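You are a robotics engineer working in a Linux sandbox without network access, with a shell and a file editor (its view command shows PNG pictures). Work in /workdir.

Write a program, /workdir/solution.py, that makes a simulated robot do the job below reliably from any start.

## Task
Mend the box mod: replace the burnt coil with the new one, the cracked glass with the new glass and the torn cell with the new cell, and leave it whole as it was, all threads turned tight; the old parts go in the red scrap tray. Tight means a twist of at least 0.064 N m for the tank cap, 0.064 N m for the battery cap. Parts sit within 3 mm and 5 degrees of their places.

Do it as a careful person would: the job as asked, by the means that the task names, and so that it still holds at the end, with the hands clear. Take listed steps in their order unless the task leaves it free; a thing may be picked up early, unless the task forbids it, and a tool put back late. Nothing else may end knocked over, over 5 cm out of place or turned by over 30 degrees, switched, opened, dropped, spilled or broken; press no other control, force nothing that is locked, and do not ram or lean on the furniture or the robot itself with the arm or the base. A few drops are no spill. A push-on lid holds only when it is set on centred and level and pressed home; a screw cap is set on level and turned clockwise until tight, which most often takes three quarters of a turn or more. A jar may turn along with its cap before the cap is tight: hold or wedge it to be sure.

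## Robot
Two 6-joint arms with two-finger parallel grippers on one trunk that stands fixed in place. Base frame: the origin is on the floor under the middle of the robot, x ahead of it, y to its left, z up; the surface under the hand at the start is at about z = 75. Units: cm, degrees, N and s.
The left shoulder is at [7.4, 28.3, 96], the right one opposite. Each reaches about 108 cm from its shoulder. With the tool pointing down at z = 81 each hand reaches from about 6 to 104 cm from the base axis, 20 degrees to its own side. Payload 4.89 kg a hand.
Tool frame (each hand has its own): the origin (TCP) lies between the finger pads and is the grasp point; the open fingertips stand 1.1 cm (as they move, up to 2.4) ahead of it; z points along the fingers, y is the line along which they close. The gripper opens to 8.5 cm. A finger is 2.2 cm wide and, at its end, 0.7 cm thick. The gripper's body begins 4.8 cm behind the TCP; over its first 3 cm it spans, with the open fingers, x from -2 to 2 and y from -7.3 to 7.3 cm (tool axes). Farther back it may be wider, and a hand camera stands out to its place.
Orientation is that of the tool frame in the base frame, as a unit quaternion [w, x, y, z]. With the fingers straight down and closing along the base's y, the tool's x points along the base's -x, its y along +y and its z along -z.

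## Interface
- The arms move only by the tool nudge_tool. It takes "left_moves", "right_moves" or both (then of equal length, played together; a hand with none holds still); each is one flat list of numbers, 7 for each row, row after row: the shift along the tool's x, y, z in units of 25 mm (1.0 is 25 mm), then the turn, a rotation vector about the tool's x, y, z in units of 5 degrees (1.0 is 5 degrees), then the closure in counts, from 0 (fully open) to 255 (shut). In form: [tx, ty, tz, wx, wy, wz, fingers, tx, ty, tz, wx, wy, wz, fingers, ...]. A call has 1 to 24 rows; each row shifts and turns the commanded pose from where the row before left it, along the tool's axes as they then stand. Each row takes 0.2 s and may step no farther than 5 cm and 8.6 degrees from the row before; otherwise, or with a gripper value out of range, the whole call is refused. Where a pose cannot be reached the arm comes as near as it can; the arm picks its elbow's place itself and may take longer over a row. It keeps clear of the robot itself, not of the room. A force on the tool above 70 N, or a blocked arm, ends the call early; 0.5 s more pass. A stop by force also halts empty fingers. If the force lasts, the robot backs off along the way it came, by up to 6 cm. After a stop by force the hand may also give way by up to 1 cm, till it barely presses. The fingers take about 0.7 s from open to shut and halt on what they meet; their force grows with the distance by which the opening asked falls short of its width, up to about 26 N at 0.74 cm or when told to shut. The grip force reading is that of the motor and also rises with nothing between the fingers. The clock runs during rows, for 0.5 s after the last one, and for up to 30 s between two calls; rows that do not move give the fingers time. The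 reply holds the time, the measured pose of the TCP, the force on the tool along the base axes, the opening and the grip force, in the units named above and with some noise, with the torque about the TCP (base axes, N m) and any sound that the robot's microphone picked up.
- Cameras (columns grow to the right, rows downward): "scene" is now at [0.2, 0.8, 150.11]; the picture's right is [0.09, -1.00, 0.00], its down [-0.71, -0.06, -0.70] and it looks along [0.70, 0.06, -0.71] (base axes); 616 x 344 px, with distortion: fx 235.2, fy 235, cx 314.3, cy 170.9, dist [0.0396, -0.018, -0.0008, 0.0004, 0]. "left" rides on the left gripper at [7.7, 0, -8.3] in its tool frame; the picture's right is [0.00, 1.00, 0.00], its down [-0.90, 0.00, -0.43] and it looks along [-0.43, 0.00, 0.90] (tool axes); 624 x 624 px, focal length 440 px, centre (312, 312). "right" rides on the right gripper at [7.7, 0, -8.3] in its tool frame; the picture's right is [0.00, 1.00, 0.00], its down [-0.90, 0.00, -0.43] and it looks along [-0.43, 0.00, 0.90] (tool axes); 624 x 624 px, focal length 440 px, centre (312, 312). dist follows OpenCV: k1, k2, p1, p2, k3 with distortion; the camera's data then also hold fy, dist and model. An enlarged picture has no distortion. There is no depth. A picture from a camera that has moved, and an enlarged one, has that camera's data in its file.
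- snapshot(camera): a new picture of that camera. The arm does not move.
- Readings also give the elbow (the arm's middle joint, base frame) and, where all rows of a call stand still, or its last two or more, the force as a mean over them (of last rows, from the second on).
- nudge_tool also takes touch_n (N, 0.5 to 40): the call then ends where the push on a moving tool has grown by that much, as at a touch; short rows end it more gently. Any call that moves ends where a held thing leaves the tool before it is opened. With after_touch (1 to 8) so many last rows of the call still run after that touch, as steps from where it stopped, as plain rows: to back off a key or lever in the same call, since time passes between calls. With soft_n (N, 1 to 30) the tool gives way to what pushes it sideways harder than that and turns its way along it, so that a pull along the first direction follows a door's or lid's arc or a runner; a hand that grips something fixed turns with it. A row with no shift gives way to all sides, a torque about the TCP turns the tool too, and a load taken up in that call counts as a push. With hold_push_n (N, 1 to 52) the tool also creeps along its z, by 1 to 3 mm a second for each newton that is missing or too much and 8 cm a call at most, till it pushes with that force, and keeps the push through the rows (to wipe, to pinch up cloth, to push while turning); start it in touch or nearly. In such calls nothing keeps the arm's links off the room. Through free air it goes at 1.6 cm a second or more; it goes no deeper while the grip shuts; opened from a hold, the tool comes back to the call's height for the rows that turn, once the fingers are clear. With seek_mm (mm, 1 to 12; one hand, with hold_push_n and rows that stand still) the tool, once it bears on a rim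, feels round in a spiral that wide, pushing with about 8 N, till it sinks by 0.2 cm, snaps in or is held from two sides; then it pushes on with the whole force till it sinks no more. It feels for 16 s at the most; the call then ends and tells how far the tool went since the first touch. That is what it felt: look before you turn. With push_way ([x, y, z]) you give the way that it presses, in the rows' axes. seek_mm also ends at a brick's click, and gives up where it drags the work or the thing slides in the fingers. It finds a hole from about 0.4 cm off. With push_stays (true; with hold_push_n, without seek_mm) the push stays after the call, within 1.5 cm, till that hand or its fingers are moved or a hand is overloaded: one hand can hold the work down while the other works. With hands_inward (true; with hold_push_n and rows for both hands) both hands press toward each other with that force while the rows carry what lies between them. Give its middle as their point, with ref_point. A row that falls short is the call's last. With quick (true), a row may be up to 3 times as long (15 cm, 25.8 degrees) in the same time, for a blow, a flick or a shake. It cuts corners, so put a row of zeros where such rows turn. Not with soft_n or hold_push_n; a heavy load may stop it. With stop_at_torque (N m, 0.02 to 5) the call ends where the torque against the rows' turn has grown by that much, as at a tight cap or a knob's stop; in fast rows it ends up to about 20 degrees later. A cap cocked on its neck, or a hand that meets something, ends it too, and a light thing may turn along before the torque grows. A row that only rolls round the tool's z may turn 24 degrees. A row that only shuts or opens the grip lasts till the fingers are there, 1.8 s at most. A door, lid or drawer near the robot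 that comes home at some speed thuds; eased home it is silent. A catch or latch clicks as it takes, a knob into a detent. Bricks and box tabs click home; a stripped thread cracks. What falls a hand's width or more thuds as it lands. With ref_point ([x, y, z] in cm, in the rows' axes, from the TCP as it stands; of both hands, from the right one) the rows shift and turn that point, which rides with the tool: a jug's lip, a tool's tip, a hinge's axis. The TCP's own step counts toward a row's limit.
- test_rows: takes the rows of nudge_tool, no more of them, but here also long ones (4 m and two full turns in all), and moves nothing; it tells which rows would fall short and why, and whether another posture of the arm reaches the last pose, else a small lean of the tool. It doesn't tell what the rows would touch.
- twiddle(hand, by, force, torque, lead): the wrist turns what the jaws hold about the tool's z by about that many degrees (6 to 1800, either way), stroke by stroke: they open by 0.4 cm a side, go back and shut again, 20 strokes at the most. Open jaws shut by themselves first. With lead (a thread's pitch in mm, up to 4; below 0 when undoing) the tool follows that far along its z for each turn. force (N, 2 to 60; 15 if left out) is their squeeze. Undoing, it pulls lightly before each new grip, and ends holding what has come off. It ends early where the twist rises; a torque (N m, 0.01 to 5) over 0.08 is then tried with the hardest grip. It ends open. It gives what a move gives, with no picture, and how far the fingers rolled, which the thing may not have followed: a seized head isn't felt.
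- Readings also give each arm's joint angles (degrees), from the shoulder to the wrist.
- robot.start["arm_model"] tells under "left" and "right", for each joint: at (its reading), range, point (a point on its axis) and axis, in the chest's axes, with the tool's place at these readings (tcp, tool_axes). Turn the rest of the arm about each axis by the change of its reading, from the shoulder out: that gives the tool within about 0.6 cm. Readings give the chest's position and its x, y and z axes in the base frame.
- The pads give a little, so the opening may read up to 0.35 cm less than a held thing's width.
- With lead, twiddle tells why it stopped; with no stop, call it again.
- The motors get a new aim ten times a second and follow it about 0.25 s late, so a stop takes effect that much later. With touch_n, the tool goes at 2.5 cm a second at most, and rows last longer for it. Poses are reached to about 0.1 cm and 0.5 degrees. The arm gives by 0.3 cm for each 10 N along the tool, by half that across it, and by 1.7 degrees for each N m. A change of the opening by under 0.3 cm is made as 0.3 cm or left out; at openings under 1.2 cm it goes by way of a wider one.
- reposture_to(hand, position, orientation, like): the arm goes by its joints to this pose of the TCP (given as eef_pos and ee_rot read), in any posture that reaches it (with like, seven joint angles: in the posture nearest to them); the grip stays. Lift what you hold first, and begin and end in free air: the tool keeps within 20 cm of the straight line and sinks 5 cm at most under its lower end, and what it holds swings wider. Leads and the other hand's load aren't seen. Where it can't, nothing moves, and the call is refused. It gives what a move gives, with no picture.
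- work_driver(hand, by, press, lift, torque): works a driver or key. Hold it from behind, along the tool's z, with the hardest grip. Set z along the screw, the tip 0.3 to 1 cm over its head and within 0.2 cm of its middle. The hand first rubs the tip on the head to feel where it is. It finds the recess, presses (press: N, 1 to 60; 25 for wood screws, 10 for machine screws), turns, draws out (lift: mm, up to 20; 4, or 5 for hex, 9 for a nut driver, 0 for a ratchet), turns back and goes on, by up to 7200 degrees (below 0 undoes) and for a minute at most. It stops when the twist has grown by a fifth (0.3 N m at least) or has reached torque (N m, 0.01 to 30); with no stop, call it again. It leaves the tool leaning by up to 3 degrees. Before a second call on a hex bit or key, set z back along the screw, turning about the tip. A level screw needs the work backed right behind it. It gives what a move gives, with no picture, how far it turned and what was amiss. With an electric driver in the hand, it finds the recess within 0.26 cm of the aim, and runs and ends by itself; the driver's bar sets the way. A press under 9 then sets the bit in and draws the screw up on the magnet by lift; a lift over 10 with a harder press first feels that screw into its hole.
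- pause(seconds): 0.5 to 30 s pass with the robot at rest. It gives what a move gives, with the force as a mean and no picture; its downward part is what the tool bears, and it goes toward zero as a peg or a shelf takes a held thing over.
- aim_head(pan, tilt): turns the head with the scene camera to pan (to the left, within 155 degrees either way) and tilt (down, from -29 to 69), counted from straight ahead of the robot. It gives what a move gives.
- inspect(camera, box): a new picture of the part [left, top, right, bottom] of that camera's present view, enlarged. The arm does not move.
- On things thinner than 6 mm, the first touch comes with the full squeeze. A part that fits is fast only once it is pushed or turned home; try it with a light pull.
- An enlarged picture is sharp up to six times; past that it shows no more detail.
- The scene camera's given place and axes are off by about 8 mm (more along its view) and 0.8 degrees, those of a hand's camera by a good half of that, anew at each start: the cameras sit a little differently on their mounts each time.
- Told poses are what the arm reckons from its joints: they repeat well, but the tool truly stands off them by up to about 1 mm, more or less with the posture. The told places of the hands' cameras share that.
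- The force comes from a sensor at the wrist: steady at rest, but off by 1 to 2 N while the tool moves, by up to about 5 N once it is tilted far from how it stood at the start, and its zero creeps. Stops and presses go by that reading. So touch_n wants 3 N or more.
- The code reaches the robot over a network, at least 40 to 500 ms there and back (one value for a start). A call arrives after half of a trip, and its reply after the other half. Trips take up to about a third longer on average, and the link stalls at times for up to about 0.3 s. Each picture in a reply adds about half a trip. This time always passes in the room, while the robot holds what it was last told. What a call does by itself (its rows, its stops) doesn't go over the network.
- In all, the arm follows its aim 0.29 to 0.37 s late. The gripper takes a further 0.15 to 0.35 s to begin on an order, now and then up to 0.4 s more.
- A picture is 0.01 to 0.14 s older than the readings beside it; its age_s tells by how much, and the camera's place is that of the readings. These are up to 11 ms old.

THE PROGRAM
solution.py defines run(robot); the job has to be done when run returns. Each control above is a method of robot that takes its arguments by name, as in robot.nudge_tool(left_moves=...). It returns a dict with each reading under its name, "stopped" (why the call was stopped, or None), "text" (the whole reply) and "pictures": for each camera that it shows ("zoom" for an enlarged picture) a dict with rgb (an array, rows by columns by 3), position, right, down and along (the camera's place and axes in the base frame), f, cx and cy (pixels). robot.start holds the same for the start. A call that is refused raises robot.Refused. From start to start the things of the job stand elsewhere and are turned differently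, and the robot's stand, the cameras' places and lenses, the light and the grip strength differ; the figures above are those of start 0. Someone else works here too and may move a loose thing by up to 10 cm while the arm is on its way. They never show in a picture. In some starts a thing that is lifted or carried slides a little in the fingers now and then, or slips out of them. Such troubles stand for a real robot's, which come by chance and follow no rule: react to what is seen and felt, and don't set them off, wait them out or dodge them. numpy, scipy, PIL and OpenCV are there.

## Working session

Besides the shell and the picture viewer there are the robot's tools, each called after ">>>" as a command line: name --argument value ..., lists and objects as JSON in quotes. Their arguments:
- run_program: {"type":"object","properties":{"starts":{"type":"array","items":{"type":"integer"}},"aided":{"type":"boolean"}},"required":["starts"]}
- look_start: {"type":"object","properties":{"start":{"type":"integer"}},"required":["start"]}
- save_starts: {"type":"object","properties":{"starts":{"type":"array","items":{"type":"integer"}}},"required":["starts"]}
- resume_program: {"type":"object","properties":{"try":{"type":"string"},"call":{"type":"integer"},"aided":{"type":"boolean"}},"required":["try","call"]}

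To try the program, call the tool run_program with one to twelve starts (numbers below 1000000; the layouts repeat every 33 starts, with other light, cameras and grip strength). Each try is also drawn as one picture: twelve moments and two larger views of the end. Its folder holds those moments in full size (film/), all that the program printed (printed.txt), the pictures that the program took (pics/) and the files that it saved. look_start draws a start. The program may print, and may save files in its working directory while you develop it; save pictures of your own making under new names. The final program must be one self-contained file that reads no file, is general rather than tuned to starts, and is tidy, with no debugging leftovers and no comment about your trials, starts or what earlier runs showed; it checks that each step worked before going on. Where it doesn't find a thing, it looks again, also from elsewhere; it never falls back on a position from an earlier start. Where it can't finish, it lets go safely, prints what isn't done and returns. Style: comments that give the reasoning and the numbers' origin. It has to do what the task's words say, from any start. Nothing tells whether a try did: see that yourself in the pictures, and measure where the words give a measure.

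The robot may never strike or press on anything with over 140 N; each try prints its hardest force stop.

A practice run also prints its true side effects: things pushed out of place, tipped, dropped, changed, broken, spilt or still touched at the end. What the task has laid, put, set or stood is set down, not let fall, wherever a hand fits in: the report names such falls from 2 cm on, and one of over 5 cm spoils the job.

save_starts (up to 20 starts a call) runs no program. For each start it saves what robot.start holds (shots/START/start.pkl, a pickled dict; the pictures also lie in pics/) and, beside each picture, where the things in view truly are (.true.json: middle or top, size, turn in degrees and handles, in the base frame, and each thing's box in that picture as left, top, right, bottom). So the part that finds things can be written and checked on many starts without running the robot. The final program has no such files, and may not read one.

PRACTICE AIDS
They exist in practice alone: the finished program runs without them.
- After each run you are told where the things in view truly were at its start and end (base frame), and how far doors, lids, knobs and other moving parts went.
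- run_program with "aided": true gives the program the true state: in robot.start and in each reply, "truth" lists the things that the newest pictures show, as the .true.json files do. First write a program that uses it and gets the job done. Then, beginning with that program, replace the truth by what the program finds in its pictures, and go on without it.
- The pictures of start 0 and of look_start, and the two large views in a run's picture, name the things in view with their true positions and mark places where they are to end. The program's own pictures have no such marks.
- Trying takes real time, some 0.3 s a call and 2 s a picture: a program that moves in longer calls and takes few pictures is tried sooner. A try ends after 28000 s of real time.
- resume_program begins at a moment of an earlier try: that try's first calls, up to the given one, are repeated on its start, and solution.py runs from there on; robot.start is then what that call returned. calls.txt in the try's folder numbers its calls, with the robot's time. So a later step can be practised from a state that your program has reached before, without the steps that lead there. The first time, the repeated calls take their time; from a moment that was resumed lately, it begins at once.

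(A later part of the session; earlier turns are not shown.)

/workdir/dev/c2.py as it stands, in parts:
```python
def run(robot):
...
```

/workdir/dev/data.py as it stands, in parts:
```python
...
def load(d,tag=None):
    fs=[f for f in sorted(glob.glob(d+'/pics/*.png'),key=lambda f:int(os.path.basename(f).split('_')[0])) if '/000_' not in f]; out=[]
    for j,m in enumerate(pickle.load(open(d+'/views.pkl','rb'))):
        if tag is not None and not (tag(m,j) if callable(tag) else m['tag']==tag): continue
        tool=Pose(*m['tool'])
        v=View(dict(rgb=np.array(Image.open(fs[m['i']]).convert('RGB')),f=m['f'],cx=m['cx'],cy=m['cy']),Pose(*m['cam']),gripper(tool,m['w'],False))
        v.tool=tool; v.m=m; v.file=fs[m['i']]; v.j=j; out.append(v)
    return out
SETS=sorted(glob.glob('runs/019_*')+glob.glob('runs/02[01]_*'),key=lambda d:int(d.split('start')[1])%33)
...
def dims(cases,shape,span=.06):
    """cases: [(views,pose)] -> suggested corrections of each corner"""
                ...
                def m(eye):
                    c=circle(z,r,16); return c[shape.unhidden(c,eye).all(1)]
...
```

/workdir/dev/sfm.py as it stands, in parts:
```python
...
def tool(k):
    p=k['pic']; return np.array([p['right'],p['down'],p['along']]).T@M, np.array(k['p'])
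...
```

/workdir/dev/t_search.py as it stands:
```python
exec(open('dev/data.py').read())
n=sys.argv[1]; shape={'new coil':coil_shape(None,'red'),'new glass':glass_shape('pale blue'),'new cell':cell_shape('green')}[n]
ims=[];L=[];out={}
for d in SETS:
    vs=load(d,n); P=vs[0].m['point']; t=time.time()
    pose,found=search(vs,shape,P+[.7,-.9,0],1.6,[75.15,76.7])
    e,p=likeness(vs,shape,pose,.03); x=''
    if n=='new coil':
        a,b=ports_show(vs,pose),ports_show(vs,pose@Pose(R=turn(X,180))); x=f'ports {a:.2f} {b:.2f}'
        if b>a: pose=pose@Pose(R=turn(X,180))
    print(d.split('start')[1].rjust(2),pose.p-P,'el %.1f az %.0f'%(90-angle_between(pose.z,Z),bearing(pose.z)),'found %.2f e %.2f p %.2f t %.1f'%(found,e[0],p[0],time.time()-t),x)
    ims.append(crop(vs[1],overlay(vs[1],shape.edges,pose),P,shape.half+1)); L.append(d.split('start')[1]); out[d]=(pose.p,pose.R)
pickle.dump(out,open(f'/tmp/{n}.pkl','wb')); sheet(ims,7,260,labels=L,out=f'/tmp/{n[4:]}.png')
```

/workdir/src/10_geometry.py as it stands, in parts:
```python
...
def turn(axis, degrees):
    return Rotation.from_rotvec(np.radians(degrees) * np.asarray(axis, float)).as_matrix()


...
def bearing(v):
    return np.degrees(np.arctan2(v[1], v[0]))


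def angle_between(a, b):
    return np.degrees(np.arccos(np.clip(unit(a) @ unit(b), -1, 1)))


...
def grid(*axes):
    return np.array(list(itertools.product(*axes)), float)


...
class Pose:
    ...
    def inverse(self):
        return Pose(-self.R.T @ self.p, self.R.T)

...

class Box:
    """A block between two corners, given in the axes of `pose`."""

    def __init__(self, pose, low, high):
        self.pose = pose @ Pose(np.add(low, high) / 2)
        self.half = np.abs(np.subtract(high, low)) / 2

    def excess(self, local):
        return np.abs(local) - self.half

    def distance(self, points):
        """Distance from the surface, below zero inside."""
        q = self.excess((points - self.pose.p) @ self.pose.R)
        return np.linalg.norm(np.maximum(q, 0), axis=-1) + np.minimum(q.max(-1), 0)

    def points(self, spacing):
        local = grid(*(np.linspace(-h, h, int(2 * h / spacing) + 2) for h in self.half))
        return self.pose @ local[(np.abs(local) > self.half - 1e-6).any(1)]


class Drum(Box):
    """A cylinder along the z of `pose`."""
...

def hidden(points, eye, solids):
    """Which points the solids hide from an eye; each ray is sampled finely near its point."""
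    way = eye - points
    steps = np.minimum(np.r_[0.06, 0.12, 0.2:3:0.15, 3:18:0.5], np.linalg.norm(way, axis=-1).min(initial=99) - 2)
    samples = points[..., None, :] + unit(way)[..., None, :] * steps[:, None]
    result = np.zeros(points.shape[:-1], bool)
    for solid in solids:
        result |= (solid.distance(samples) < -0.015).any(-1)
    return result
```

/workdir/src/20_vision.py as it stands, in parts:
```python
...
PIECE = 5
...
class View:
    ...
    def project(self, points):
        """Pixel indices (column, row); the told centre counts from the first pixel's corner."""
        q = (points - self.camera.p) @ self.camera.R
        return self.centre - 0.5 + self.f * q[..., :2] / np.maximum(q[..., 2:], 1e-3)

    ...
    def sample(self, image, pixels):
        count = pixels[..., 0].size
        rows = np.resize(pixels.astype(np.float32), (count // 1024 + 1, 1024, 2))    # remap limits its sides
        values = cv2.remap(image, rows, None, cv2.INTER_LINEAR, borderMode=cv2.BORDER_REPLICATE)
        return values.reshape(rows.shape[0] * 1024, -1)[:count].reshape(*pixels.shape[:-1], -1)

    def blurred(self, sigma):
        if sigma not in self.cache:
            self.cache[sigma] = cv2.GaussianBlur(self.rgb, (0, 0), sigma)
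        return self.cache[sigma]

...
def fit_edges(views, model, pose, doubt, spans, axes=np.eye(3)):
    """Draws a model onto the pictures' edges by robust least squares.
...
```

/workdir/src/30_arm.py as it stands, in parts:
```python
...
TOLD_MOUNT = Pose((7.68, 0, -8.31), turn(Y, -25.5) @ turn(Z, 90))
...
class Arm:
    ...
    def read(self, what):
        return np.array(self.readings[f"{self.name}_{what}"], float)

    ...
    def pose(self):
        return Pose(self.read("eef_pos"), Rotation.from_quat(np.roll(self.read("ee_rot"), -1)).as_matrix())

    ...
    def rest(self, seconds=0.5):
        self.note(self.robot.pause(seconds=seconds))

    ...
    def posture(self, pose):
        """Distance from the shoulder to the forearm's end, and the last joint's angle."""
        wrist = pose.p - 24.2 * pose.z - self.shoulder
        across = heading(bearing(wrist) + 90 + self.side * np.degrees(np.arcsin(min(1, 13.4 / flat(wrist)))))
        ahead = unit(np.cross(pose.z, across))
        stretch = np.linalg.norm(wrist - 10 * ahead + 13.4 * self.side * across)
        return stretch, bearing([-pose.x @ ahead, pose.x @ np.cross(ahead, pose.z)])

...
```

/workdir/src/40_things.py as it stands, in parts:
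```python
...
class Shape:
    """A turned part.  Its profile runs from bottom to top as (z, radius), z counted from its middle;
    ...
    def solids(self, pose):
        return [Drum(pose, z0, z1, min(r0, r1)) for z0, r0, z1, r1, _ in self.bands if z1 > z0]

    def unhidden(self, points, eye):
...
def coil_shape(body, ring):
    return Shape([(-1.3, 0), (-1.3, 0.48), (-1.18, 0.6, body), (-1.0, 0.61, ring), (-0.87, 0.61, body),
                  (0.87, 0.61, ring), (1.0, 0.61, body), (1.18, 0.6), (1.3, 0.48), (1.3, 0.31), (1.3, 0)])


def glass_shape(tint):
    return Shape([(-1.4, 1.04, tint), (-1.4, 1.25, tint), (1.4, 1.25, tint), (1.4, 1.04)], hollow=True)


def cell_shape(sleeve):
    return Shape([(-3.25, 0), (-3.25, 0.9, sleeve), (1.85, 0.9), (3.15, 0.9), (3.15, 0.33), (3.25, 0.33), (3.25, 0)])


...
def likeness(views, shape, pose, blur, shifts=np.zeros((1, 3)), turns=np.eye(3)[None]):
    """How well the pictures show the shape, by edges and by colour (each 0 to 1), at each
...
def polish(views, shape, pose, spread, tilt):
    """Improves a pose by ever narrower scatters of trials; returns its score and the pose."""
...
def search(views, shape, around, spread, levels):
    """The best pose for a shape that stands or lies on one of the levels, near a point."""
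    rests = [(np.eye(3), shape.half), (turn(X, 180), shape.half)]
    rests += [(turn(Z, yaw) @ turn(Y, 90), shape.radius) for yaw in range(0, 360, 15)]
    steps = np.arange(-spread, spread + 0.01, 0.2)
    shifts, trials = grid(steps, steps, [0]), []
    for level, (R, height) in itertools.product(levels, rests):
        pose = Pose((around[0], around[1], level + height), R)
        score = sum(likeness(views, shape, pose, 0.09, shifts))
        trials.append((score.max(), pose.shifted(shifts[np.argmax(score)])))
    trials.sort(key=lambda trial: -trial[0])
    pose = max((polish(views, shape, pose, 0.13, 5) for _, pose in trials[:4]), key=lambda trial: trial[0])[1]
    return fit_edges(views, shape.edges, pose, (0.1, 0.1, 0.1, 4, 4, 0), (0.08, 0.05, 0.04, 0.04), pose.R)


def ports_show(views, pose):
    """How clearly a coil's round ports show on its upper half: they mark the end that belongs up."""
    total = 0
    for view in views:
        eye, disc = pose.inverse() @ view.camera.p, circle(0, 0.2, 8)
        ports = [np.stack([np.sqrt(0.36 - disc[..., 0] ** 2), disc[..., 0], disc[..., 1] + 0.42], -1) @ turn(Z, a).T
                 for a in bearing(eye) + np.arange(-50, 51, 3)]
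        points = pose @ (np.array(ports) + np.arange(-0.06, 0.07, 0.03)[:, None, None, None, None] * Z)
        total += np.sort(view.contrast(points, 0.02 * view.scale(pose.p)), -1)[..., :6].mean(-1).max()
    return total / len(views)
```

```bash
cd /workdir; python3 - <<'E'
s=open('src/40_things.py').read()
s=s.replace("""    return Shape([(-1.3, 0), (-1.3, 0.48), (-1.18, 0.6, body), (-1.0, 0.61, ring), (-0.87, 0.61, body),
                  (0.87, 0.61, ring), (1.0, 0.61, body), (1.18, 0.6), (1.3, 0.48), (1.3, 0.31), (1.3, 0)])""",
"""    return Shape([(-1.3, 0), (-1.3, 0.5), (-1.2, 0.6, body), (-1.0, 0.6, ring), (-0.87, 0.6, body),
                  (0.95, 0.6, ring), (1.08, 0.6, body), (1.2, 0.6), (1.3, 0.5), (1.3, 0.3), (1.3, 0)])""")
s=s.replace("(-1.4, 1.04, tint), (-1.4, 1.25, tint), (1.4, 1.25, tint), (1.4, 1.04)","(-1.4, 1.05, tint), (-1.4, 1.25, tint), (1.4, 1.25, tint), (1.4, 1.05)")
s=s.replace("(1.85, 0.9), (3.15, 0.9), (3.15, 0.33), (3.25, 0.33), (3.25, 0)","(2.02, 0.9), (3.15, 0.9), (3.15, 0.34), (3.25, 0.34), (3.25, 0)")
s=s.replace("""        return [Drum(pose, z0, z1, min(r0, r1)) for z0, r0, z1, r1, _ in self.bands if z1 > z0]
""","""        rising = [band for band in self.bands if band[2] > band[0]]
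        runs = [(radius, list(run)) for radius, run in itertools.groupby(rising, lambda band: min(band[1], band[3]))]
        return [Drum(pose, run[0][0], run[-1][2], radius) for radius, run in runs]
""")
s=s.replace("""    pose = max((polish(views, shape, pose, 0.13, 5) for _, pose in trials[:4]), key=lambda trial: trial[0])[1]
    return fit_edges(views, shape.edges, pose, (0.1, 0.1, 0.1, 4, 4, 0), (0.08, 0.05, 0.04, 0.04), pose.R)
""","""    pose = max((polish(views, shape, pose, 0.13, 5) for _, pose in trials[:4]), key=lambda trial: trial[0])[1]
    ways_up = [fit_edges(views, shape.edges, way, (0.1, 0.1, 0.1, 4, 4, 0), (0.08, 0.05, 0.04, 0.03), way.R)
               for way in (pose, pose @ Pose(R=turn(X, 180)))]
    return max(ways_up, key=lambda fit: fit[1] + likeness(views, shape, fit[0], 0.02)[1][0])
""")
open('src/40_things.py','w').write(s)
s=open('src/10_geometry.py').read()
i=s.index('def hidden')
s=s[:i]+'''def hidden(points, eye, solids):
    """Which points the solids hide from an eye."""
    result = np.zeros(points.shape[:-1], bool)
    for solid in solids:
        near, far = solid.passage((points - solid.pose.p) @ solid.pose.R, (eye - points) @ solid.pose.R)
        result |= np.maximum(near, 0) < np.minimum(far, 1)
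    return result
'''
s=s.replace('''    def points(self, spacing):
        local = grid(''','''    def slabs(self, start, way):
        way = np.where(np.abs(way) < 1e-9, 1e-9, way)
        reach = (self.half - SKIN) / np.abs(way)
        return -start / way - reach, -start / way + reach

    def passage(self, start, way):
        """The multiples of `way` at which rays (in the solid's own axes) go in and come out."""
        near, far = self.slabs(start, way)
        return near.max(-1), far.min(-1)

    def points(self, spacing):
        local = grid(''')
s=s.replace('''    def points(self, spacing):
        ends =''','''    def passage(self, start, way):
        near, far = self.slabs(start, way)
        pairs = (way, way), (start, way), (start, start)
        ww, sw, ss = (u[..., 0] * v[..., 0] + u[..., 1] * v[..., 1] for u, v in pairs)
        ww = np.maximum(ww, 1e-12)
        chord = np.sqrt(np.maximum(sw ** 2 - ww * (ss - (self.half[0] - SKIN) ** 2), 0))
        return np.maximum(near[..., 2], (-sw - chord) / ww), np.minimum(far[..., 2], (-sw + chord) / ww)

    def points(self, spacing):
        ends =''')
s=s.replace('''class Box:
''','''SKIN = 0.012        # rays pass this deep through a solid, so that it doesn't hide its own surface


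class Box:
''')
open('src/10_geometry.py','w').write(s)
E
export OMP_NUM_THREADS=1 OPENBLAS_NUM_THREADS=1; python3 dev/t_search.py 'new coil' | cut -c1-100; cat > /tmp/a.py <<'E'
exec(open('dev/data.py').read())
import cProfile,pstats
vs=load(SETS[3],'new coil'); P=vs[0].m['point']
cProfile.run("search(vs,coil_shape(None,'red'),P,1.6,[75.15,76.7])",'/tmp/p'); pstats.Stats('/tmp/p').sort_stats('tottime').print_stats(7)
E
python3 /tmp/a.py | tail -12 | cut -c1-150
```

```text
33 [ 0.01  0.03 -0.02] el 0.2 az -19 found 0.88 e 0.76 p 1.00 t 2.7 ports 0.98 0.36
 1 [-0.04 -0.08 -0.02] el 0.2 az -107 found 0.82 e 0.70 p 1.00 t 2.7 ports 0.98 0.48
 2 [ 0.   -0.08  0.03] el -0.4 az -14 found 0.79 e 0.79 p 1.00 t 2.5 ports 0.65 0.66
 3 [0.02 0.   0.02] el 0.1 az -161 found 0.77 e 0.79 p 1.00 t 1.9 ports 0.86 0.56
 4 [0.01 0.01 0.03] el 0.4 az -33 found 0.90 e 0.75 p 1.00 t 2.4 ports 0.98 0.38
 5 [-0.08 -0.01  0.08] el 0.2 az -167 found 0.83 e 0.73 p 1.00 t 2.6 ports 0.89 0.66
 6 [-0.06  0.09  0.06] el 0.0 az 2 found 0.90 e 0.83 p 1.00 t 2.7 ports 0.94 0.61
 7 [-0.05  0.09 -0.  ] el 0.4 az -73 found 0.87 e 0.72 p 1.00 t 2.6 ports 0.95 0.31
 8 [ 0.1   0.11 -0.28] el 1.6 az -19 found 0.61 e 0.67 p 0.86 t 2.3 ports 0.87 0.27
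 9 [-0.06  0.04 -0.03] el 0.4 az 175 found 0.76 e 0.66 p 1.00 t 2.2 ports 0.64 0.64
10 [-0.11  0.02 -0.12] el 0.4 az -91 found 0.78 e 0.69 p 1.00 t 2.1 ports 0.92 0.44
11 [0.07 0.03 0.13] el 0.0 az 130 found 0.88 e 0.81 p 1.00 t 2.4 ports 0.74 0.47
12 [-0.01 -0.08  0.13] el -0.2 az 86 found 0.86 e 0.78 p 0.94 t 2.6 ports 0.62 0.52
13 [ 0.06 -0.03  0.1 ] el 0.7 az 114 found 0.91 e 0.79 p 1.00 t 2.3 ports 0.95 0.24
14 [-0.01 -0.03  0.05] el 0.5 az -150 found 0.90 e 0.78 p 1.00 t 2.1 ports 0.81 0.48
15 [-0.06 -0.03 -0.  ] el 0.2 az 48 found 0.91 e 0.84 p 1.00 t 2.1 ports 0.68 0.42
16 [0.05 0.08 0.07] el -0.1 az 165 found 0.86 e 0.84 p 1.00 t 1.8 ports 0.70 0.55
17 [0.06 0.03 0.  ] el 1.1 az -21 found 0.68 e 0.74 p 0.95 t 1.9 ports 0.95 0.25
18 [-0.02  0.04 -0.21] el -0.5 az -155 found 0.68 e 0.71 p 1.00 t 2.2 ports 0.82 0.70
19 [0.02 0.03 0.03] el 0.3 az 161 found 0.90 e 0.81 p 1.00 t 2.3 ports 0.68 0.55
   List reduced from 223 to 7 due to restriction <7>

   ncalls  tottime  percall  cumtime  percall filename:lineno(function)
     6506    0.415    0.000    0.415    0.000 {method 'reduce' of 'numpy.ufunc' objects}
      460    0.340    0.001    0.340    0.001 {remap}
      736    0.322    0.000    0.322    0.000 <string>:177(project)
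       18    0.190    0.011    0.190    0.011 {GaussianBlur}
      296    0.102    0.000    0.187    0.001 <string>:545(placed)
      296    0.084    0.000    0.084    0.000 {built-in method numpy._core._multiarray_umath.c_einsum}
```

```bash
cd /workdir; python3 - <<'E'
s=open('src/40_things.py').read()
i=s.index('def ports_show')
s=s[:i]+'''def ports_show(views, pose, height=0.45, size=0.2):
    """How clearly a coil's round ports show on its upper half: they mark the end that belongs up.

    Glints run the whole length of the metal, so only a port's two ends along the axis count."""
    across = np.linspace(-0.1, 0.1, PIECE)
    arc = np.sqrt(size ** 2 - across ** 2)
    heights = height + np.array([arc + 0.035, arc - 0.035, 0.035 - arc, -0.035 - arc])
    port = np.stack(np.broadcast_arrays(np.sqrt(0.6 ** 2 - across ** 2), across, heights), -1)
    total = 0
    for view in views:
        facing = bearing(pose.inverse() @ view.camera.p)
        trials = np.array([port @ turn(Z, facing + a).T + z * Z
                           for a, z in grid(np.arange(-55, 56, 5), np.arange(-0.06, 0.07, 0.02))])
        light = view.sample(view.blurred(0.9), view.project(pose @ trials)).mean(-1)
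        steps = np.hstack([light[:, 1] - light[:, 0], light[:, 2] - light[:, 3]])
        total += max(np.percentile(steps, 25, axis=1).max(), np.percentile(-steps, 25, axis=1).max())
    return total / len(views)
'''
open('src/40_things.py','w').write(s)
E
cat > /tmp/a.py <<'E'
exec(open('dev/data.py').read())
P=pickle.load(open(f'/tmp/new coil.pkl','rb')); C=[(load(d,'new coil'),Pose(*P[d])) for d in SETS]; F=Pose(R=turn(X,180))
print([vs[0].m['hand'][0]+vs[1].m['hand'][0] for vs,p in C])
for h,s in((.35,.2),(.4,.2),(.45,.2),(.5,.2),(.45,.18),(.45,.22)): print(h,s,np.mean([ports_show(vs,p,h,s) for vs,p in C]))
for v in(0,1):
  print(np.array([[ports_show(vs[v:v+1],q) for vs,p in C for q in([p,p@F][k],)] for k in(0,1)]).round(0))
E
python3 /tmp/a.py
```

```text
['ll', 'll', 'rl', 'll', 'll', 'll', 'll', 'll', 'll', 'rr', 'rr', 'rr', 'll', 'll', 'll', 'rr', 'rr', 'll', 'll', 'll']
0.35 0.2 62.460377
0.4 0.2 67.839035
0.45 0.2 65.64727
0.5 0.2 14.448069
0.45 0.18 15.043142
0.45 0.22 93.736496
[[ 89.  81.   1.  75.  81.  66.  89.  76. 109.  50.  51.  64.  92.  76. 131.  39.  58. 107.  61.  57.]
 [  1.   3.  12.   2.   1.   1.   1.   1.   1.   1.   1.   1.   4.   2.   1.   1.   0.   1.   1.   0.]]
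[[ 90.  71.   1.  63.  84.  74.  80.  69. 105.  23.  57.   5.   9.  67.  92.  45.  19. 117.  54.  45.]
 [  0.   2.  66.   1.   0.   1.   1.   1.   4.   1.   3.   2.   1.   2.   1.   1.   1.   6.   0.   1.]]
```

```bash
cd /workdir; sed -i 's/def ports_show(views, pose, height=0.45, size=0.2):/def ports_show(views, pose, height=0.43, size=0.22):/' src/40_things.py; cat > /tmp/a.py <<'E'
exec(open('dev/data.py').read())
import json
for i in(8,18,14):
  print(SETS[i])
  for v in load(SETS[i],lambda m,j:j>4):
    J=json.load(open(v.file[:-3]+'json')); a=Arm(None,v.m['hand'],{})
    print(' ',v.m['hand'][0],v.m['tag'].ljust(9),v.tool.p,np.array(J['position'])-v.tool@TOLD_MOUNT.p,np.round(a.posture(v.tool),1),'tilt %.2f'%angle_between(v.tool.z,-Z),J.get('age_s'))
E
python3 /tmp/a.py
```

```text
runs/020_start8
  r mod       [79.74  6.62 94.12] [ 0.01  0.08 -0.03] [80.3 24.5] tilt 0.32 0.069
  r mod       [81.97  3.39 94.01] [-0.04  0.07  0.  ] [ 80.6 -52.8] tilt 0.12 0.075
  l new coil  [88.84 11.05 94.17] [0.06 0.05 0.  ] [ 80.5 -11.6] tilt 0.21 0.062
  l new coil  [90.22 14.86 94.07] [0.07 0.08 0.01] [80.6 95.5] tilt 0.09 0.064
  l new glass [76.54 31.67 94.07] [0.09 0.05 0.01] [64.   2.6] tilt 0.11 0.063
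  l new glass [79.77 34.87 93.93] [0.08 0.07 0.  ] [66.7 94.9] tilt 0.15 0.067
  l new cell  [87.33 32.47 94.1 ] [ 0.08  0.05 -0.03] [74.2  2.9] tilt 0.13 0.07
  l new cell  [90.64 35.82 94.05] [ 0.05  0.04 -0.01] [77.1 94.9] tilt 0.05 0.088
runs/021_start18
  r mod       [ 86.47 -12.16  94.  ] [-0.03 -0.13  0.02] [77.9 11.3] tilt 0.16 0.109
  r mod       [ 88.2  -15.13  94.06] [-0.05 -0.05  0.02] [ 78.7 -50.9] tilt 0.23 0.116
  l new coil  [89.32 12.19 93.96] [-0.04  0.02 -0.13] [ 80.7 -10.9] tilt 0.26 0.124
  l new coil  [90.79 16.13 93.82] [-0.1  -0.    0.01] [80.7 96.3] tilt 0.09 0.133
  l new glass [80.97  0.93 93.94] [-0.1  -0.02  0.04] [ 77.8 -19.8] tilt 0.26 0.132
  l new glass [84.26  4.16 94.  ] [-0.04  0.01  0.03] [79.1 73.1] tilt 0.26 0.106
  l new cell  [80.91 12.24 93.93] [-0.12 -0.01  0.02] [ 72.9 -11.9] tilt 0.25 0.129
  l new cell  [83.18  9.03 94.05] [-0.11  0.01 -0.01] [ 76.3 -89.2] tilt 0.44 0.115
runs/021_start14
  r mod       [ 81.51 -12.22  94.05] [ 0.07  0.06 -0.  ] [73.4 12. ] tilt 0.30 0.022
  r mod       [ 83.21 -15.12  93.93] [0.04 0.02 0.04] [ 74.  -50.2] tilt 0.15 0.023
  l new coil  [80.52 16.1  94.07] [ 0.07 -0.02  0.  ] [71.3 -9.6] tilt 0.13 0.038
  l new coil  [83.69 12.61 93.91] [ 0.09 -0.05  0.02] [  75.3 -101.3] tilt 0.17 0.032
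  r new glass [85.33 -3.48 94.01] [0.09 0.03 0.01] [80.3 16.9] tilt 0.10 0.02
  r new glass [87.45 -7.46 94.03] [ 0.05  0.03 -0.  ] [ 80.5 -75.7] tilt 0.23 0.033
  r new cell  [76.38  7.38 93.97] [0.07 0.05 0.01] [78.1 25.9] tilt 0.21 0.022
  r new cell  [79.69  4.11 94.01] [0.07 0.03 0.02] [ 79.1 -66.5] tilt 0.06 0.024
```

```bash
cd /workdir
cat dev/e9.py | cut -c1-200; sed -e 's/stopped in row \([0-9]*\) ([a-z]* hand): /row \1 /' runs/013_start0/printed.txt | grep -v -E "^ +|grip r|fine|^go" | tail -22 | cut -c1-200; grep -n -A8 "def .*stroke\|for k in range" dev/e6.py | head -30 | cut -c1-180
```

```text
def run(robot):
    b=B(robot); R='right'; L='left'
    b.watch=('burnt','box mod')
    b.g[R]=255
    for j in range(10):
        b.rows(R,[0,0,-0.01,0,0,0,255]*6+[0,0,0,0,0,0,255]*3,'pull')
        b.snap(L)
turn 108 r t 895.1 [74.83, 4.72, 90.05] rv [-0.1  0.  42.1] F [0.2, -0.2, 2.3] T [0.02, 0.06, 0.02] w 2.52 gf 25.6  []
turn 144 r t 896.9 [74.82, 4.72, 90.04] rv [ 0.1 -0.1  6.1] F [0.4, -0.4, 2.9] T [-0.14, 0.03, 0.02] w 2.52 gf 26.0  []
turn 180 r t 913.2 [74.82, 4.69, 90.18] rv [  0.4   0.  114.3] F [0.3, -0.6, 0.0] T [0.15, 0.02, -0.01] w 2.48 gf 26.1  []
turn 216 r t 915.0 [74.82, 4.7, 90.17] rv [ 0.1  0.  78.2] F [0.4, -0.1, 0.2] T [0.03, 0.06, -0.01] w 2.48 gf 25.8  []
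turn 252 r t 916.9 [74.78, 4.69, 90.16] rv [ 0.2  0.  42.3] F [0.3, -0.1, 0.3] T [0.06, -0.17, -0.01] w 2.48 gf 25.9  []
turn 288 r t 918.8 [74.79, 4.69, 90.15] rv [0.2 0.1 6.2] F [0.8, -1.3, 2.4] T [0.15, 0.13, 0.0] w 2.48 gf 25.8  []
turn 324 r t 935.5 [74.82, 4.76, 90.13] rv [0.000e+00 1.000e-01 1.142e+02] F [0.4, -1.2, 0.5] T [0.11, 0.04, 0.0] w 2.52 gf 26.2  []
turn 360 r t 937.4 [74.82, 4.75, 90.11] rv [-0.1  0.1 77.9] F [0.2, -0.6, 0.4] T [0.01, 0.0, -0.01] w 2.52 gf 25.8  []
turn 396 r t 939.2 [74.82, 4.73, 90.1] rv [-0.1  0.  42.1] F [0.2, -0.3, 0.2] T [-0.02, 0.02, 0.0] w 2.52 gf 25.8  []
turn 432 r t 941.1 [74.83, 4.72, 90.09] rv [-0.1  0.1  6. ] F [0.4, -0.7, 0.0] T [0.08, 0.03, 0.01] w 2.52 gf 25.8  []
turn 468 r t 957.8 [74.8, 4.68, 90.06] rv [-1.000e-01  0.000e+00  1.143e+02] F [0.2, -1.0, 2.6] T [0.04, 0.07, -0.01] w 2.52 gf 26.6  []
turn 504 r t 959.7 [74.77, 4.67, 90.05] rv [-0.1  0.  77.8] F [0.5, -1.2, 2.6] T [0.14, 0.1, 0.02] w 2.52 gf 25.9  []
turn 540 r t 961.5 [74.77, 4.7, 90.07] rv [-0.1  0.  41.7] F [1.1, -0.6, 2.6] T [0.06, 0.16, 0.01] w 2.52 gf 25.8  []
turn 576 r t 963.4 [74.76, 4.72, 90.06] rv [-0.1  0.1  5.7] F [0.7, -1.4, 3.3] T [0.2, 0.07, 0.02] w 2.52 gf 26.0  []
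turn 594 r t 979.8 [74.87, 4.63, 90.06] rv [0.000e+00 1.000e-01 1.318e+02] F [-0.2, -0.2, 0.6] T [-0.02, 0.01, 0.01] w 2.48 gf 26.1  []
turn 612 r t 981.7 [74.85, 4.65, 90.06] rv [  0.    0.3 114.1] F [-0.8, -1.9, -0.1] T [0.1, -0.12, 0.0] w 2.48 gf 25.7  []
turn 630 r t 983.5 [74.81, 4.64, 90.05] rv [ 0.   0.  95.8] F [-0.5, -2.2, 0.1] T [-0.02, 0.23, 0.0] w 2.48 gf 25.9  []
turn 648 r t 985.4 [74.83, 4.63, 90.05] rv [ 0.   0.1 77.9] F [0.0, -1.3, -0.4] T [0.13, 0.07, 0.01] w 2.48 gf 25.8  []
turn 666 r t 987.3 [74.84, 4.62, 90.05] rv [ 0.1  0.1 59.7] F [-0.8, -0.9, -0.3] T [0.1, 0.25, 0.02] w 2.48 gf 25.8  []
turn 684 r t 989.2 [74.82, 4.61, 90.04] rv [ 0.2 -0.2 41.9] F [-1.1, -0.2, -0.1] T [0.1, 0.14, 0.02] w 2.48 gf 25.5  []
turn 702 r t 991.1 [74.84, 4.64, 90.04] rv [ 0.3 -0.1 24. ] F [-0.1, -0.7, 0.4] T [0.14, 0.03, 0.01] w 2.48 gf 25.3  []
turn 720 r t 993.0 [74.81, 4.67, 90.04] rv [ 0.1 -0.2  6.1] F [0.6, -0.6, 0.9] T [0.12, 0.13, 0.09] w 2.48 gf 26.2  []
```

```bash
cd /workdir && ls -la . src dev && cat src/10_geometry.py
```

```text
.:
total 72
drwxr-xr-x  8 agent agent  4096 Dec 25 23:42 .
drwxr-xr-x 22 root  root   4096 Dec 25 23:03 ..
drwxr-xr-x  2 agent agent  4096 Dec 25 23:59 dev
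-rwxr-xr-x  1 agent agent   334 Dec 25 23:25 last.sh
-rw-r--r--  1 agent agent   461 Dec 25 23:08 mont.py
drwxr-xr-x  2 agent agent  4096 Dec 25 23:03 pics
drwxr-xr-x 48 agent agent  4096 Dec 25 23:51 runs
drwxr-xr-x 31 agent agent  4096 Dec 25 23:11 shots
-rw-r--r--  1 agent agent 21394 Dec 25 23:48 solution.py
drwxr-xr-x  2 agent agent  4096 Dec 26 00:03 src
drwxr-xr-x  3 agent agent  4096 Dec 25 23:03 start0
-rw-r--r--  1 agent agent   537 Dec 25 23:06 summ.py

dev:
total 88
drwxr-xr-x 2 agent agent 4096 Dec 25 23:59 .
drwxr-xr-x 8 agent agent 4096 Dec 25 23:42 ..
-rw-r--r-- 1 agent agent 3257 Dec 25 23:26 base.py
-rw-r--r-- 1 agent agent 1427 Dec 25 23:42 c1.py
-rw-r--r-- 1 agent agent 2076 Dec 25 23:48 c2.py
-rw-r--r-- 1 agent agent 2955 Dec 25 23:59 data.py
-rw-r--r-- 1 agent agent  632 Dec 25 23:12 e1.py
-rw-r--r-- 1 agent agent 1009 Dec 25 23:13 e2.py
-rw-r--r-- 1 agent agent 1116 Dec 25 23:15 e3.py
-rw-r--r-- 1 agent agent  906 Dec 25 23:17 e4.py
-rw-r--r-- 1 agent agent 1593 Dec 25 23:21 e5.py
-rw-r--r-- 1 agent agent 2138 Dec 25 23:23 e6.py
-rw-r--r-- 1 agent agent 1695 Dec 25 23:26 e7.py
-rw-r--r-- 1 agent agent 1063 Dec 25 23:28 e8.py
-rw-r--r-- 1 agent agent  210 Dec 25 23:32 e9.py
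-rw-r--r-- 1 agent agent 3969 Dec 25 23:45 fing.py
-rw-r--r-- 1 agent agent 1073 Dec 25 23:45 fing2.py
-rw-r--r-- 1 agent agent 1135 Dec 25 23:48 rec.py
-rw-r--r-- 1 agent agent 2055 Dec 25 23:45 sfm.py
-rw-r--r-- 1 agent agent  870 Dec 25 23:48 t_cal.py
-rw-r--r-- 1 agent agent  479 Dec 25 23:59 t_dims.py
-rw-r--r-- 1 agent agent  924 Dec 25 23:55 t_search.py

src:
total 44
drwxr-xr-x 2 agent agent 4096 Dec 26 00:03 .
drwxr-xr-x 8 agent agent 4096 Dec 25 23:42 ..
-rw-r--r-- 1 agent agent 4685 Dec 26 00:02 10_geometry.py
-rw-r--r-- 1 agent agent 6330 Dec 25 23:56 20_vision.py
-rw-r--r-- 1 agent agent 8016 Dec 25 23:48 30_arm.py
-rw-r--r-- 1 agent agent 8762 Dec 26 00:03 40_things.py
import itertools

import cv2
import numpy as np
from scipy.spatial.transform import Rotation

X, Y, Z = np.eye(3)


class Trouble(Exception):
    """A step that could not be done; its text says which."""


# ---------------------------------------------------------------- geometry

def unit(v):
    return v / np.maximum(np.linalg.norm(v, axis=-1, keepdims=True), 1e-9)


def turn(axis, degrees):
    return Rotation.from_rotvec(np.radians(degrees) * np.asarray(axis, float)).as_matrix()


def heading(degrees):
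    return turn(Z, degrees) @ X


def bearing(v):
    return np.degrees(np.arctan2(v[1], v[0]))


def angle_between(a, b):
    return np.degrees(np.arccos(np.clip(unit(a) @ unit(b), -1, 1)))


def wrap(degrees):
    return (degrees + 180) % 360 - 180


def swing(a, b):
    """Rotation vector, in degrees, of the shortest turn from direction a to direction b."""
    return unit(np.cross(a, b)) * angle_between(a, b)


def flat(v):
    """Length of a vector's level part."""
    return np.hypot(v[0], v[1])


def grid(*axes):
    return np.array(list(itertools.product(*axes)), float)


def downward(yaw, lean=0.0):
    """Fingers down, the camera looking along `yaw`; a positive lean lifts the camera's side."""
    return turn(Z, yaw) @ np.diag([-1.0, 1.0, -1.0]) @ turn(Y, lean)


class Pose:
    def __init__(self, p=(0, 0, 0), R=np.eye(3)):
        self.p, self.R = np.array(p, float), np.array(R, float)
        self.x, self.y, self.z = self.R.T

    def __matmul__(self, other):
        if isinstance(other, Pose):
            return Pose(self @ other.p, self.R @ other.R)
        return np.asarray(other) @ self.R.T + self.p

    def inverse(self):
        return Pose(-self.R.T @ self.p, self.R.T)

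    def shifted(self, d):
        return Pose(self.p + d, self.R)

    def turned(self, R, about):
        return Pose(about + R @ (self.p - about), R @ self.R)


SKIN = 0.012        # rays pass this deep through a solid, so that it doesn't hide its own surface


class Box:
    """A block between two corners, given in the axes of `pose`."""

    def __init__(self, pose, low, high):
        self.pose = pose @ Pose(np.add(low, high) / 2)
        self.half = np.abs(np.subtract(high, low)) / 2

    def excess(self, local):
        return np.abs(local) - self.half

    def distance(self, points):
        """Distance from the surface, below zero inside."""
        q = self.excess((points - self.pose.p) @ self.pose.R)
        return np.linalg.norm(np.maximum(q, 0), axis=-1) + np.minimum(q.max(-1), 0)

    def slabs(self, start, way):
        way = np.where(np.abs(way) < 1e-9, 1e-9, way)
        reach = (self.half - SKIN) / np.abs(way)
        return -start / way - reach, -start / way + reach

    def passage(self, start, way):
        """The multiples of `way` at which rays (in the solid's own axes) go in and come out."""
        near, far = self.slabs(start, way)
        return near.max(-1), far.min(-1)

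    def points(self, spacing):
        local = grid(*(np.linspace(-h, h, int(2 * h / spacing) + 2) for h in self.half))
        return self.pose @ local[(np.abs(local) > self.half - 1e-6).any(1)]


class Drum(Box):
    """A cylinder along the z of `pose`."""

    def __init__(self, pose, low, high, radius):
        super().__init__(pose, (-radius, -radius, low), (radius, radius, high))

    def excess(self, local):
        across = np.hypot(local[..., 0], local[..., 1])
        return np.stack([across, np.abs(local[..., 2])], -1) - self.half[1:]

    def passage(self, start, way):
        near, far = self.slabs(start, way)
        pairs = (way, way), (start, way), (start, start)
        ww, sw, ss = (u[..., 0] * v[..., 0] + u[..., 1] * v[..., 1] for u, v in pairs)
        ww = np.maximum(ww, 1e-12)
        chord = np.sqrt(np.maximum(sw ** 2 - ww * (ss - (self.half[0] - SKIN) ** 2), 0))
        return np.maximum(near[..., 2], (-sw - chord) / ww), np.minimum(far[..., 2], (-sw + chord) / ww)

    def points(self, spacing):
        ends = self.half[2]
        rows = grid(np.radians(np.arange(0, 360, 30)), np.linspace(-ends, ends, int(2 * ends / spacing) + 2))
        return self.pose @ np.c_[self.half[0] * np.cos(rows[:, 0]), self.half[0] * np.sin(rows[:, 0]), rows[:, 1]]


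def clearance(points, solids):
    return min((solid.distance(points).min() for solid in solids), default=np.inf)


def hidden(points, eye, solids):
    """Which points the solids hide from an eye."""
    result = np.zeros(points.shape[:-1], bool)
    for solid in solids:
        near, far = solid.passage((points - solid.pose.p) @ solid.pose.R, (eye - points) @ solid.pose.R)
        result |= np.maximum(near, 0) < np.minimum(far, 1)
    return result
```

```bash
cd /workdir && cat src/20_vision.py
```

```text
# ---------------------------------------------------------------- pictures and edge fitting
# A model is a function of the eye's place (in the thing's own axes) that returns the edges seen
# from there as short pieces, an array [piece, point, xyz].  Contrast is averaged along each piece
# before it is judged, so a true edge stands out from the mat's waffle whatever its sign.

PIECE = 5


def line(a, b, pieces):
    t = np.linspace(0, 1, pieces * PIECE).reshape(pieces, PIECE, 1)
    return np.array(a) * (1 - t) + np.array(b) * t


def circle(z, radius, pieces=16):
    a = np.linspace(0, 2 * np.pi, pieces * PIECE, endpoint=False).reshape(pieces, PIECE)
    return np.stack([radius * np.cos(a), radius * np.sin(a), np.full_like(a, z)], -1)


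class View:
    """An undistorted picture with its camera's pose and the solids that stand in its way."""

    def __init__(self, picture, camera, screens=()):
        self.rgb = np.asarray(picture["rgb"], np.float32)
        self.f, self.centre = picture["f"], np.array([picture["cx"], picture["cy"]])
        self.size = np.array(self.rgb.shape[1::-1])
        self.camera, self.screens = camera, list(screens)
        self.cache = {}

    def project(self, points):
        """Pixel indices (column, row); the told centre counts from the first pixel's corner."""
        q = (points - self.camera.p) @ self.camera.R
        return self.centre - 0.5 + self.f * q[..., :2] / np.maximum(q[..., 2:], 1e-3)

    def on_level(self, pixels, z):
        """Where the rays through these pixels meet the level z."""
        q = (np.asarray(pixels) + 0.5 - self.centre) / self.f
        way = np.concatenate([q, np.ones_like(q[..., :1])], -1) @ self.camera.R.T
        return self.camera.p + way * (z - self.camera.p[2]) / np.minimum(way[..., 2:], -1e-3)

    def scale(self, point):
        """Pixels to the centimetre at a point."""
        return self.f / ((point - self.camera.p) @ self.camera.z)

    def inside(self, pixels, margin=2):
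        return ((pixels > margin) & (pixels < self.size - 1 - margin)).all(-1)

    def sample(self, image, pixels):
        count = pixels[..., 0].size
        rows = np.resize(pixels.astype(np.float32), (count // 1024 + 1, 1024, 2))    # remap limits its sides
        values = cv2.remap(image, rows, None, cv2.INTER_LINEAR, borderMode=cv2.BORDER_REPLICATE)
        return values.reshape(rows.shape[0] * 1024, -1)[:count].reshape(*pixels.shape[:-1], -1)

    def blurred(self, sigma):
        if sigma not in self.cache:
            self.cache[sigma] = cv2.GaussianBlur(self.rgb, (0, 0), sigma)
        return self.cache[sigma]

    def visible(self, model, pose):
        """The model's pieces that show in this picture, in the thing's own axes."""
        pieces = model(pose.inverse() @ self.camera.p)
        points = pose @ pieces
        shown = self.inside(self.project(points)) & ~hidden(points, self.camera.p, self.screens)
        return pieces[shown.all(1)]

    def normals(self, pixels):
        along = unit(np.gradient(pixels, axis=-2))
        return np.stack([-along[..., 1], along[..., 0]], -1)

    def contrast(self, points, blur):
        """How clearly each piece lies on an edge (0 to 1), for a blur in pixels."""
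        blur = max(1, round(blur))
        pixels = self.project(points)
        across, image = self.normals(pixels) * blur, self.blurred(blur)
        step = (self.sample(image, pixels + across) - self.sample(image, pixels - across)).mean(-2)
        return np.tanh(np.linalg.norm(step, axis=-1) / 30)

    def nearest_edges(self, points, span):
        """For each piece the offset in pixels to the best edge within span, and its weight."""
        pixels = self.project(points)
        offsets = np.arange(-span - 1, span + 1.1, 0.5)
        lanes = pixels[:, :, None] + self.normals(pixels)[:, :, None] * offsets[:, None]
        profile = self.sample(self.blurred(0.9), lanes).mean(1)
        slope, offsets = np.linalg.norm(profile[:, 2:] - profile[:, :-2], axis=-1), offsets[1:-1]
        before, here, after = slope[:, :-2], slope[:, 1:-1], slope[:, 2:]
        peaks = np.where((here >= before) & (here > after), here, 0)
        best = np.arange(len(slope)), np.argmax(np.sqrt(peaks) * np.exp(-(offsets[1:-1] / span) ** 2), 1)
        bend = np.minimum(before + after - 2 * here, -1e-6)
        exact = offsets[1:-1] + 0.25 * np.clip((before - after) / bend, -1, 1)
        return exact[best], np.tanh(peaks[best] / 5)


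def nudged(pose, step, axes):
    """A pose after a shift (cm) and a turn about its origin (degrees), both along `axes`."""
    return Pose(pose.p + axes @ step[:3], turn(axes @ step[3:], 1) @ pose.R)


def fit_edges(views, model, pose, doubt, spans, axes=np.eye(3)):
    """Draws a model onto the pictures' edges by robust least squares.

    doubt: how far the pose may be off in each of the six ways of nudged(); 0 holds that way.
    spans: how far (cm) edges are sought in each round.
    Returns the pose and the share of the model's pieces that have found an edge."""
    doubt, state, found = np.array(doubt, float), np.zeros(6), 0.0
    for span in spans:
        now = nudged(pose, state * doubt, axes)
        slopes, gaps, weights = [], [], []
        for view in views:
            pieces = view.visible(model, now)
            if not len(pieces):
                continue
            scale, pixels = view.scale(now.p), view.project(now @ pieces)
            gap, weight = view.nearest_edges(now @ pieces, max(2, round(span * scale)))
            moved = [view.project(nudged(now, 0.01 * way, axes) @ pieces) - pixels for way in np.diag(doubt)]
            slopes.append((np.array(moved) * view.normals(pixels)).sum(-1).mean(-1).T / (0.01 * scale))
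            gaps.append(gap / scale)
            weights.append(weight)
        if not gaps:
            break
        slopes, gaps, weights = np.vstack(slopes), np.hstack(gaps), np.hstack(weights)
        noise, step = span / 3, np.zeros(6)
        for _ in range(6):
            trust = weights / (noise ** 2 + (gaps - slopes @ step) ** 2)
            step = np.linalg.solve((slopes.T * trust) @ slopes + np.eye(6), slopes.T @ (trust * gaps) - state)
        state += step
        found = float(np.mean(weights * (np.abs(gaps - slopes @ step) < span * 0.6)))
    return nudged(pose, state * doubt, axes), found
```

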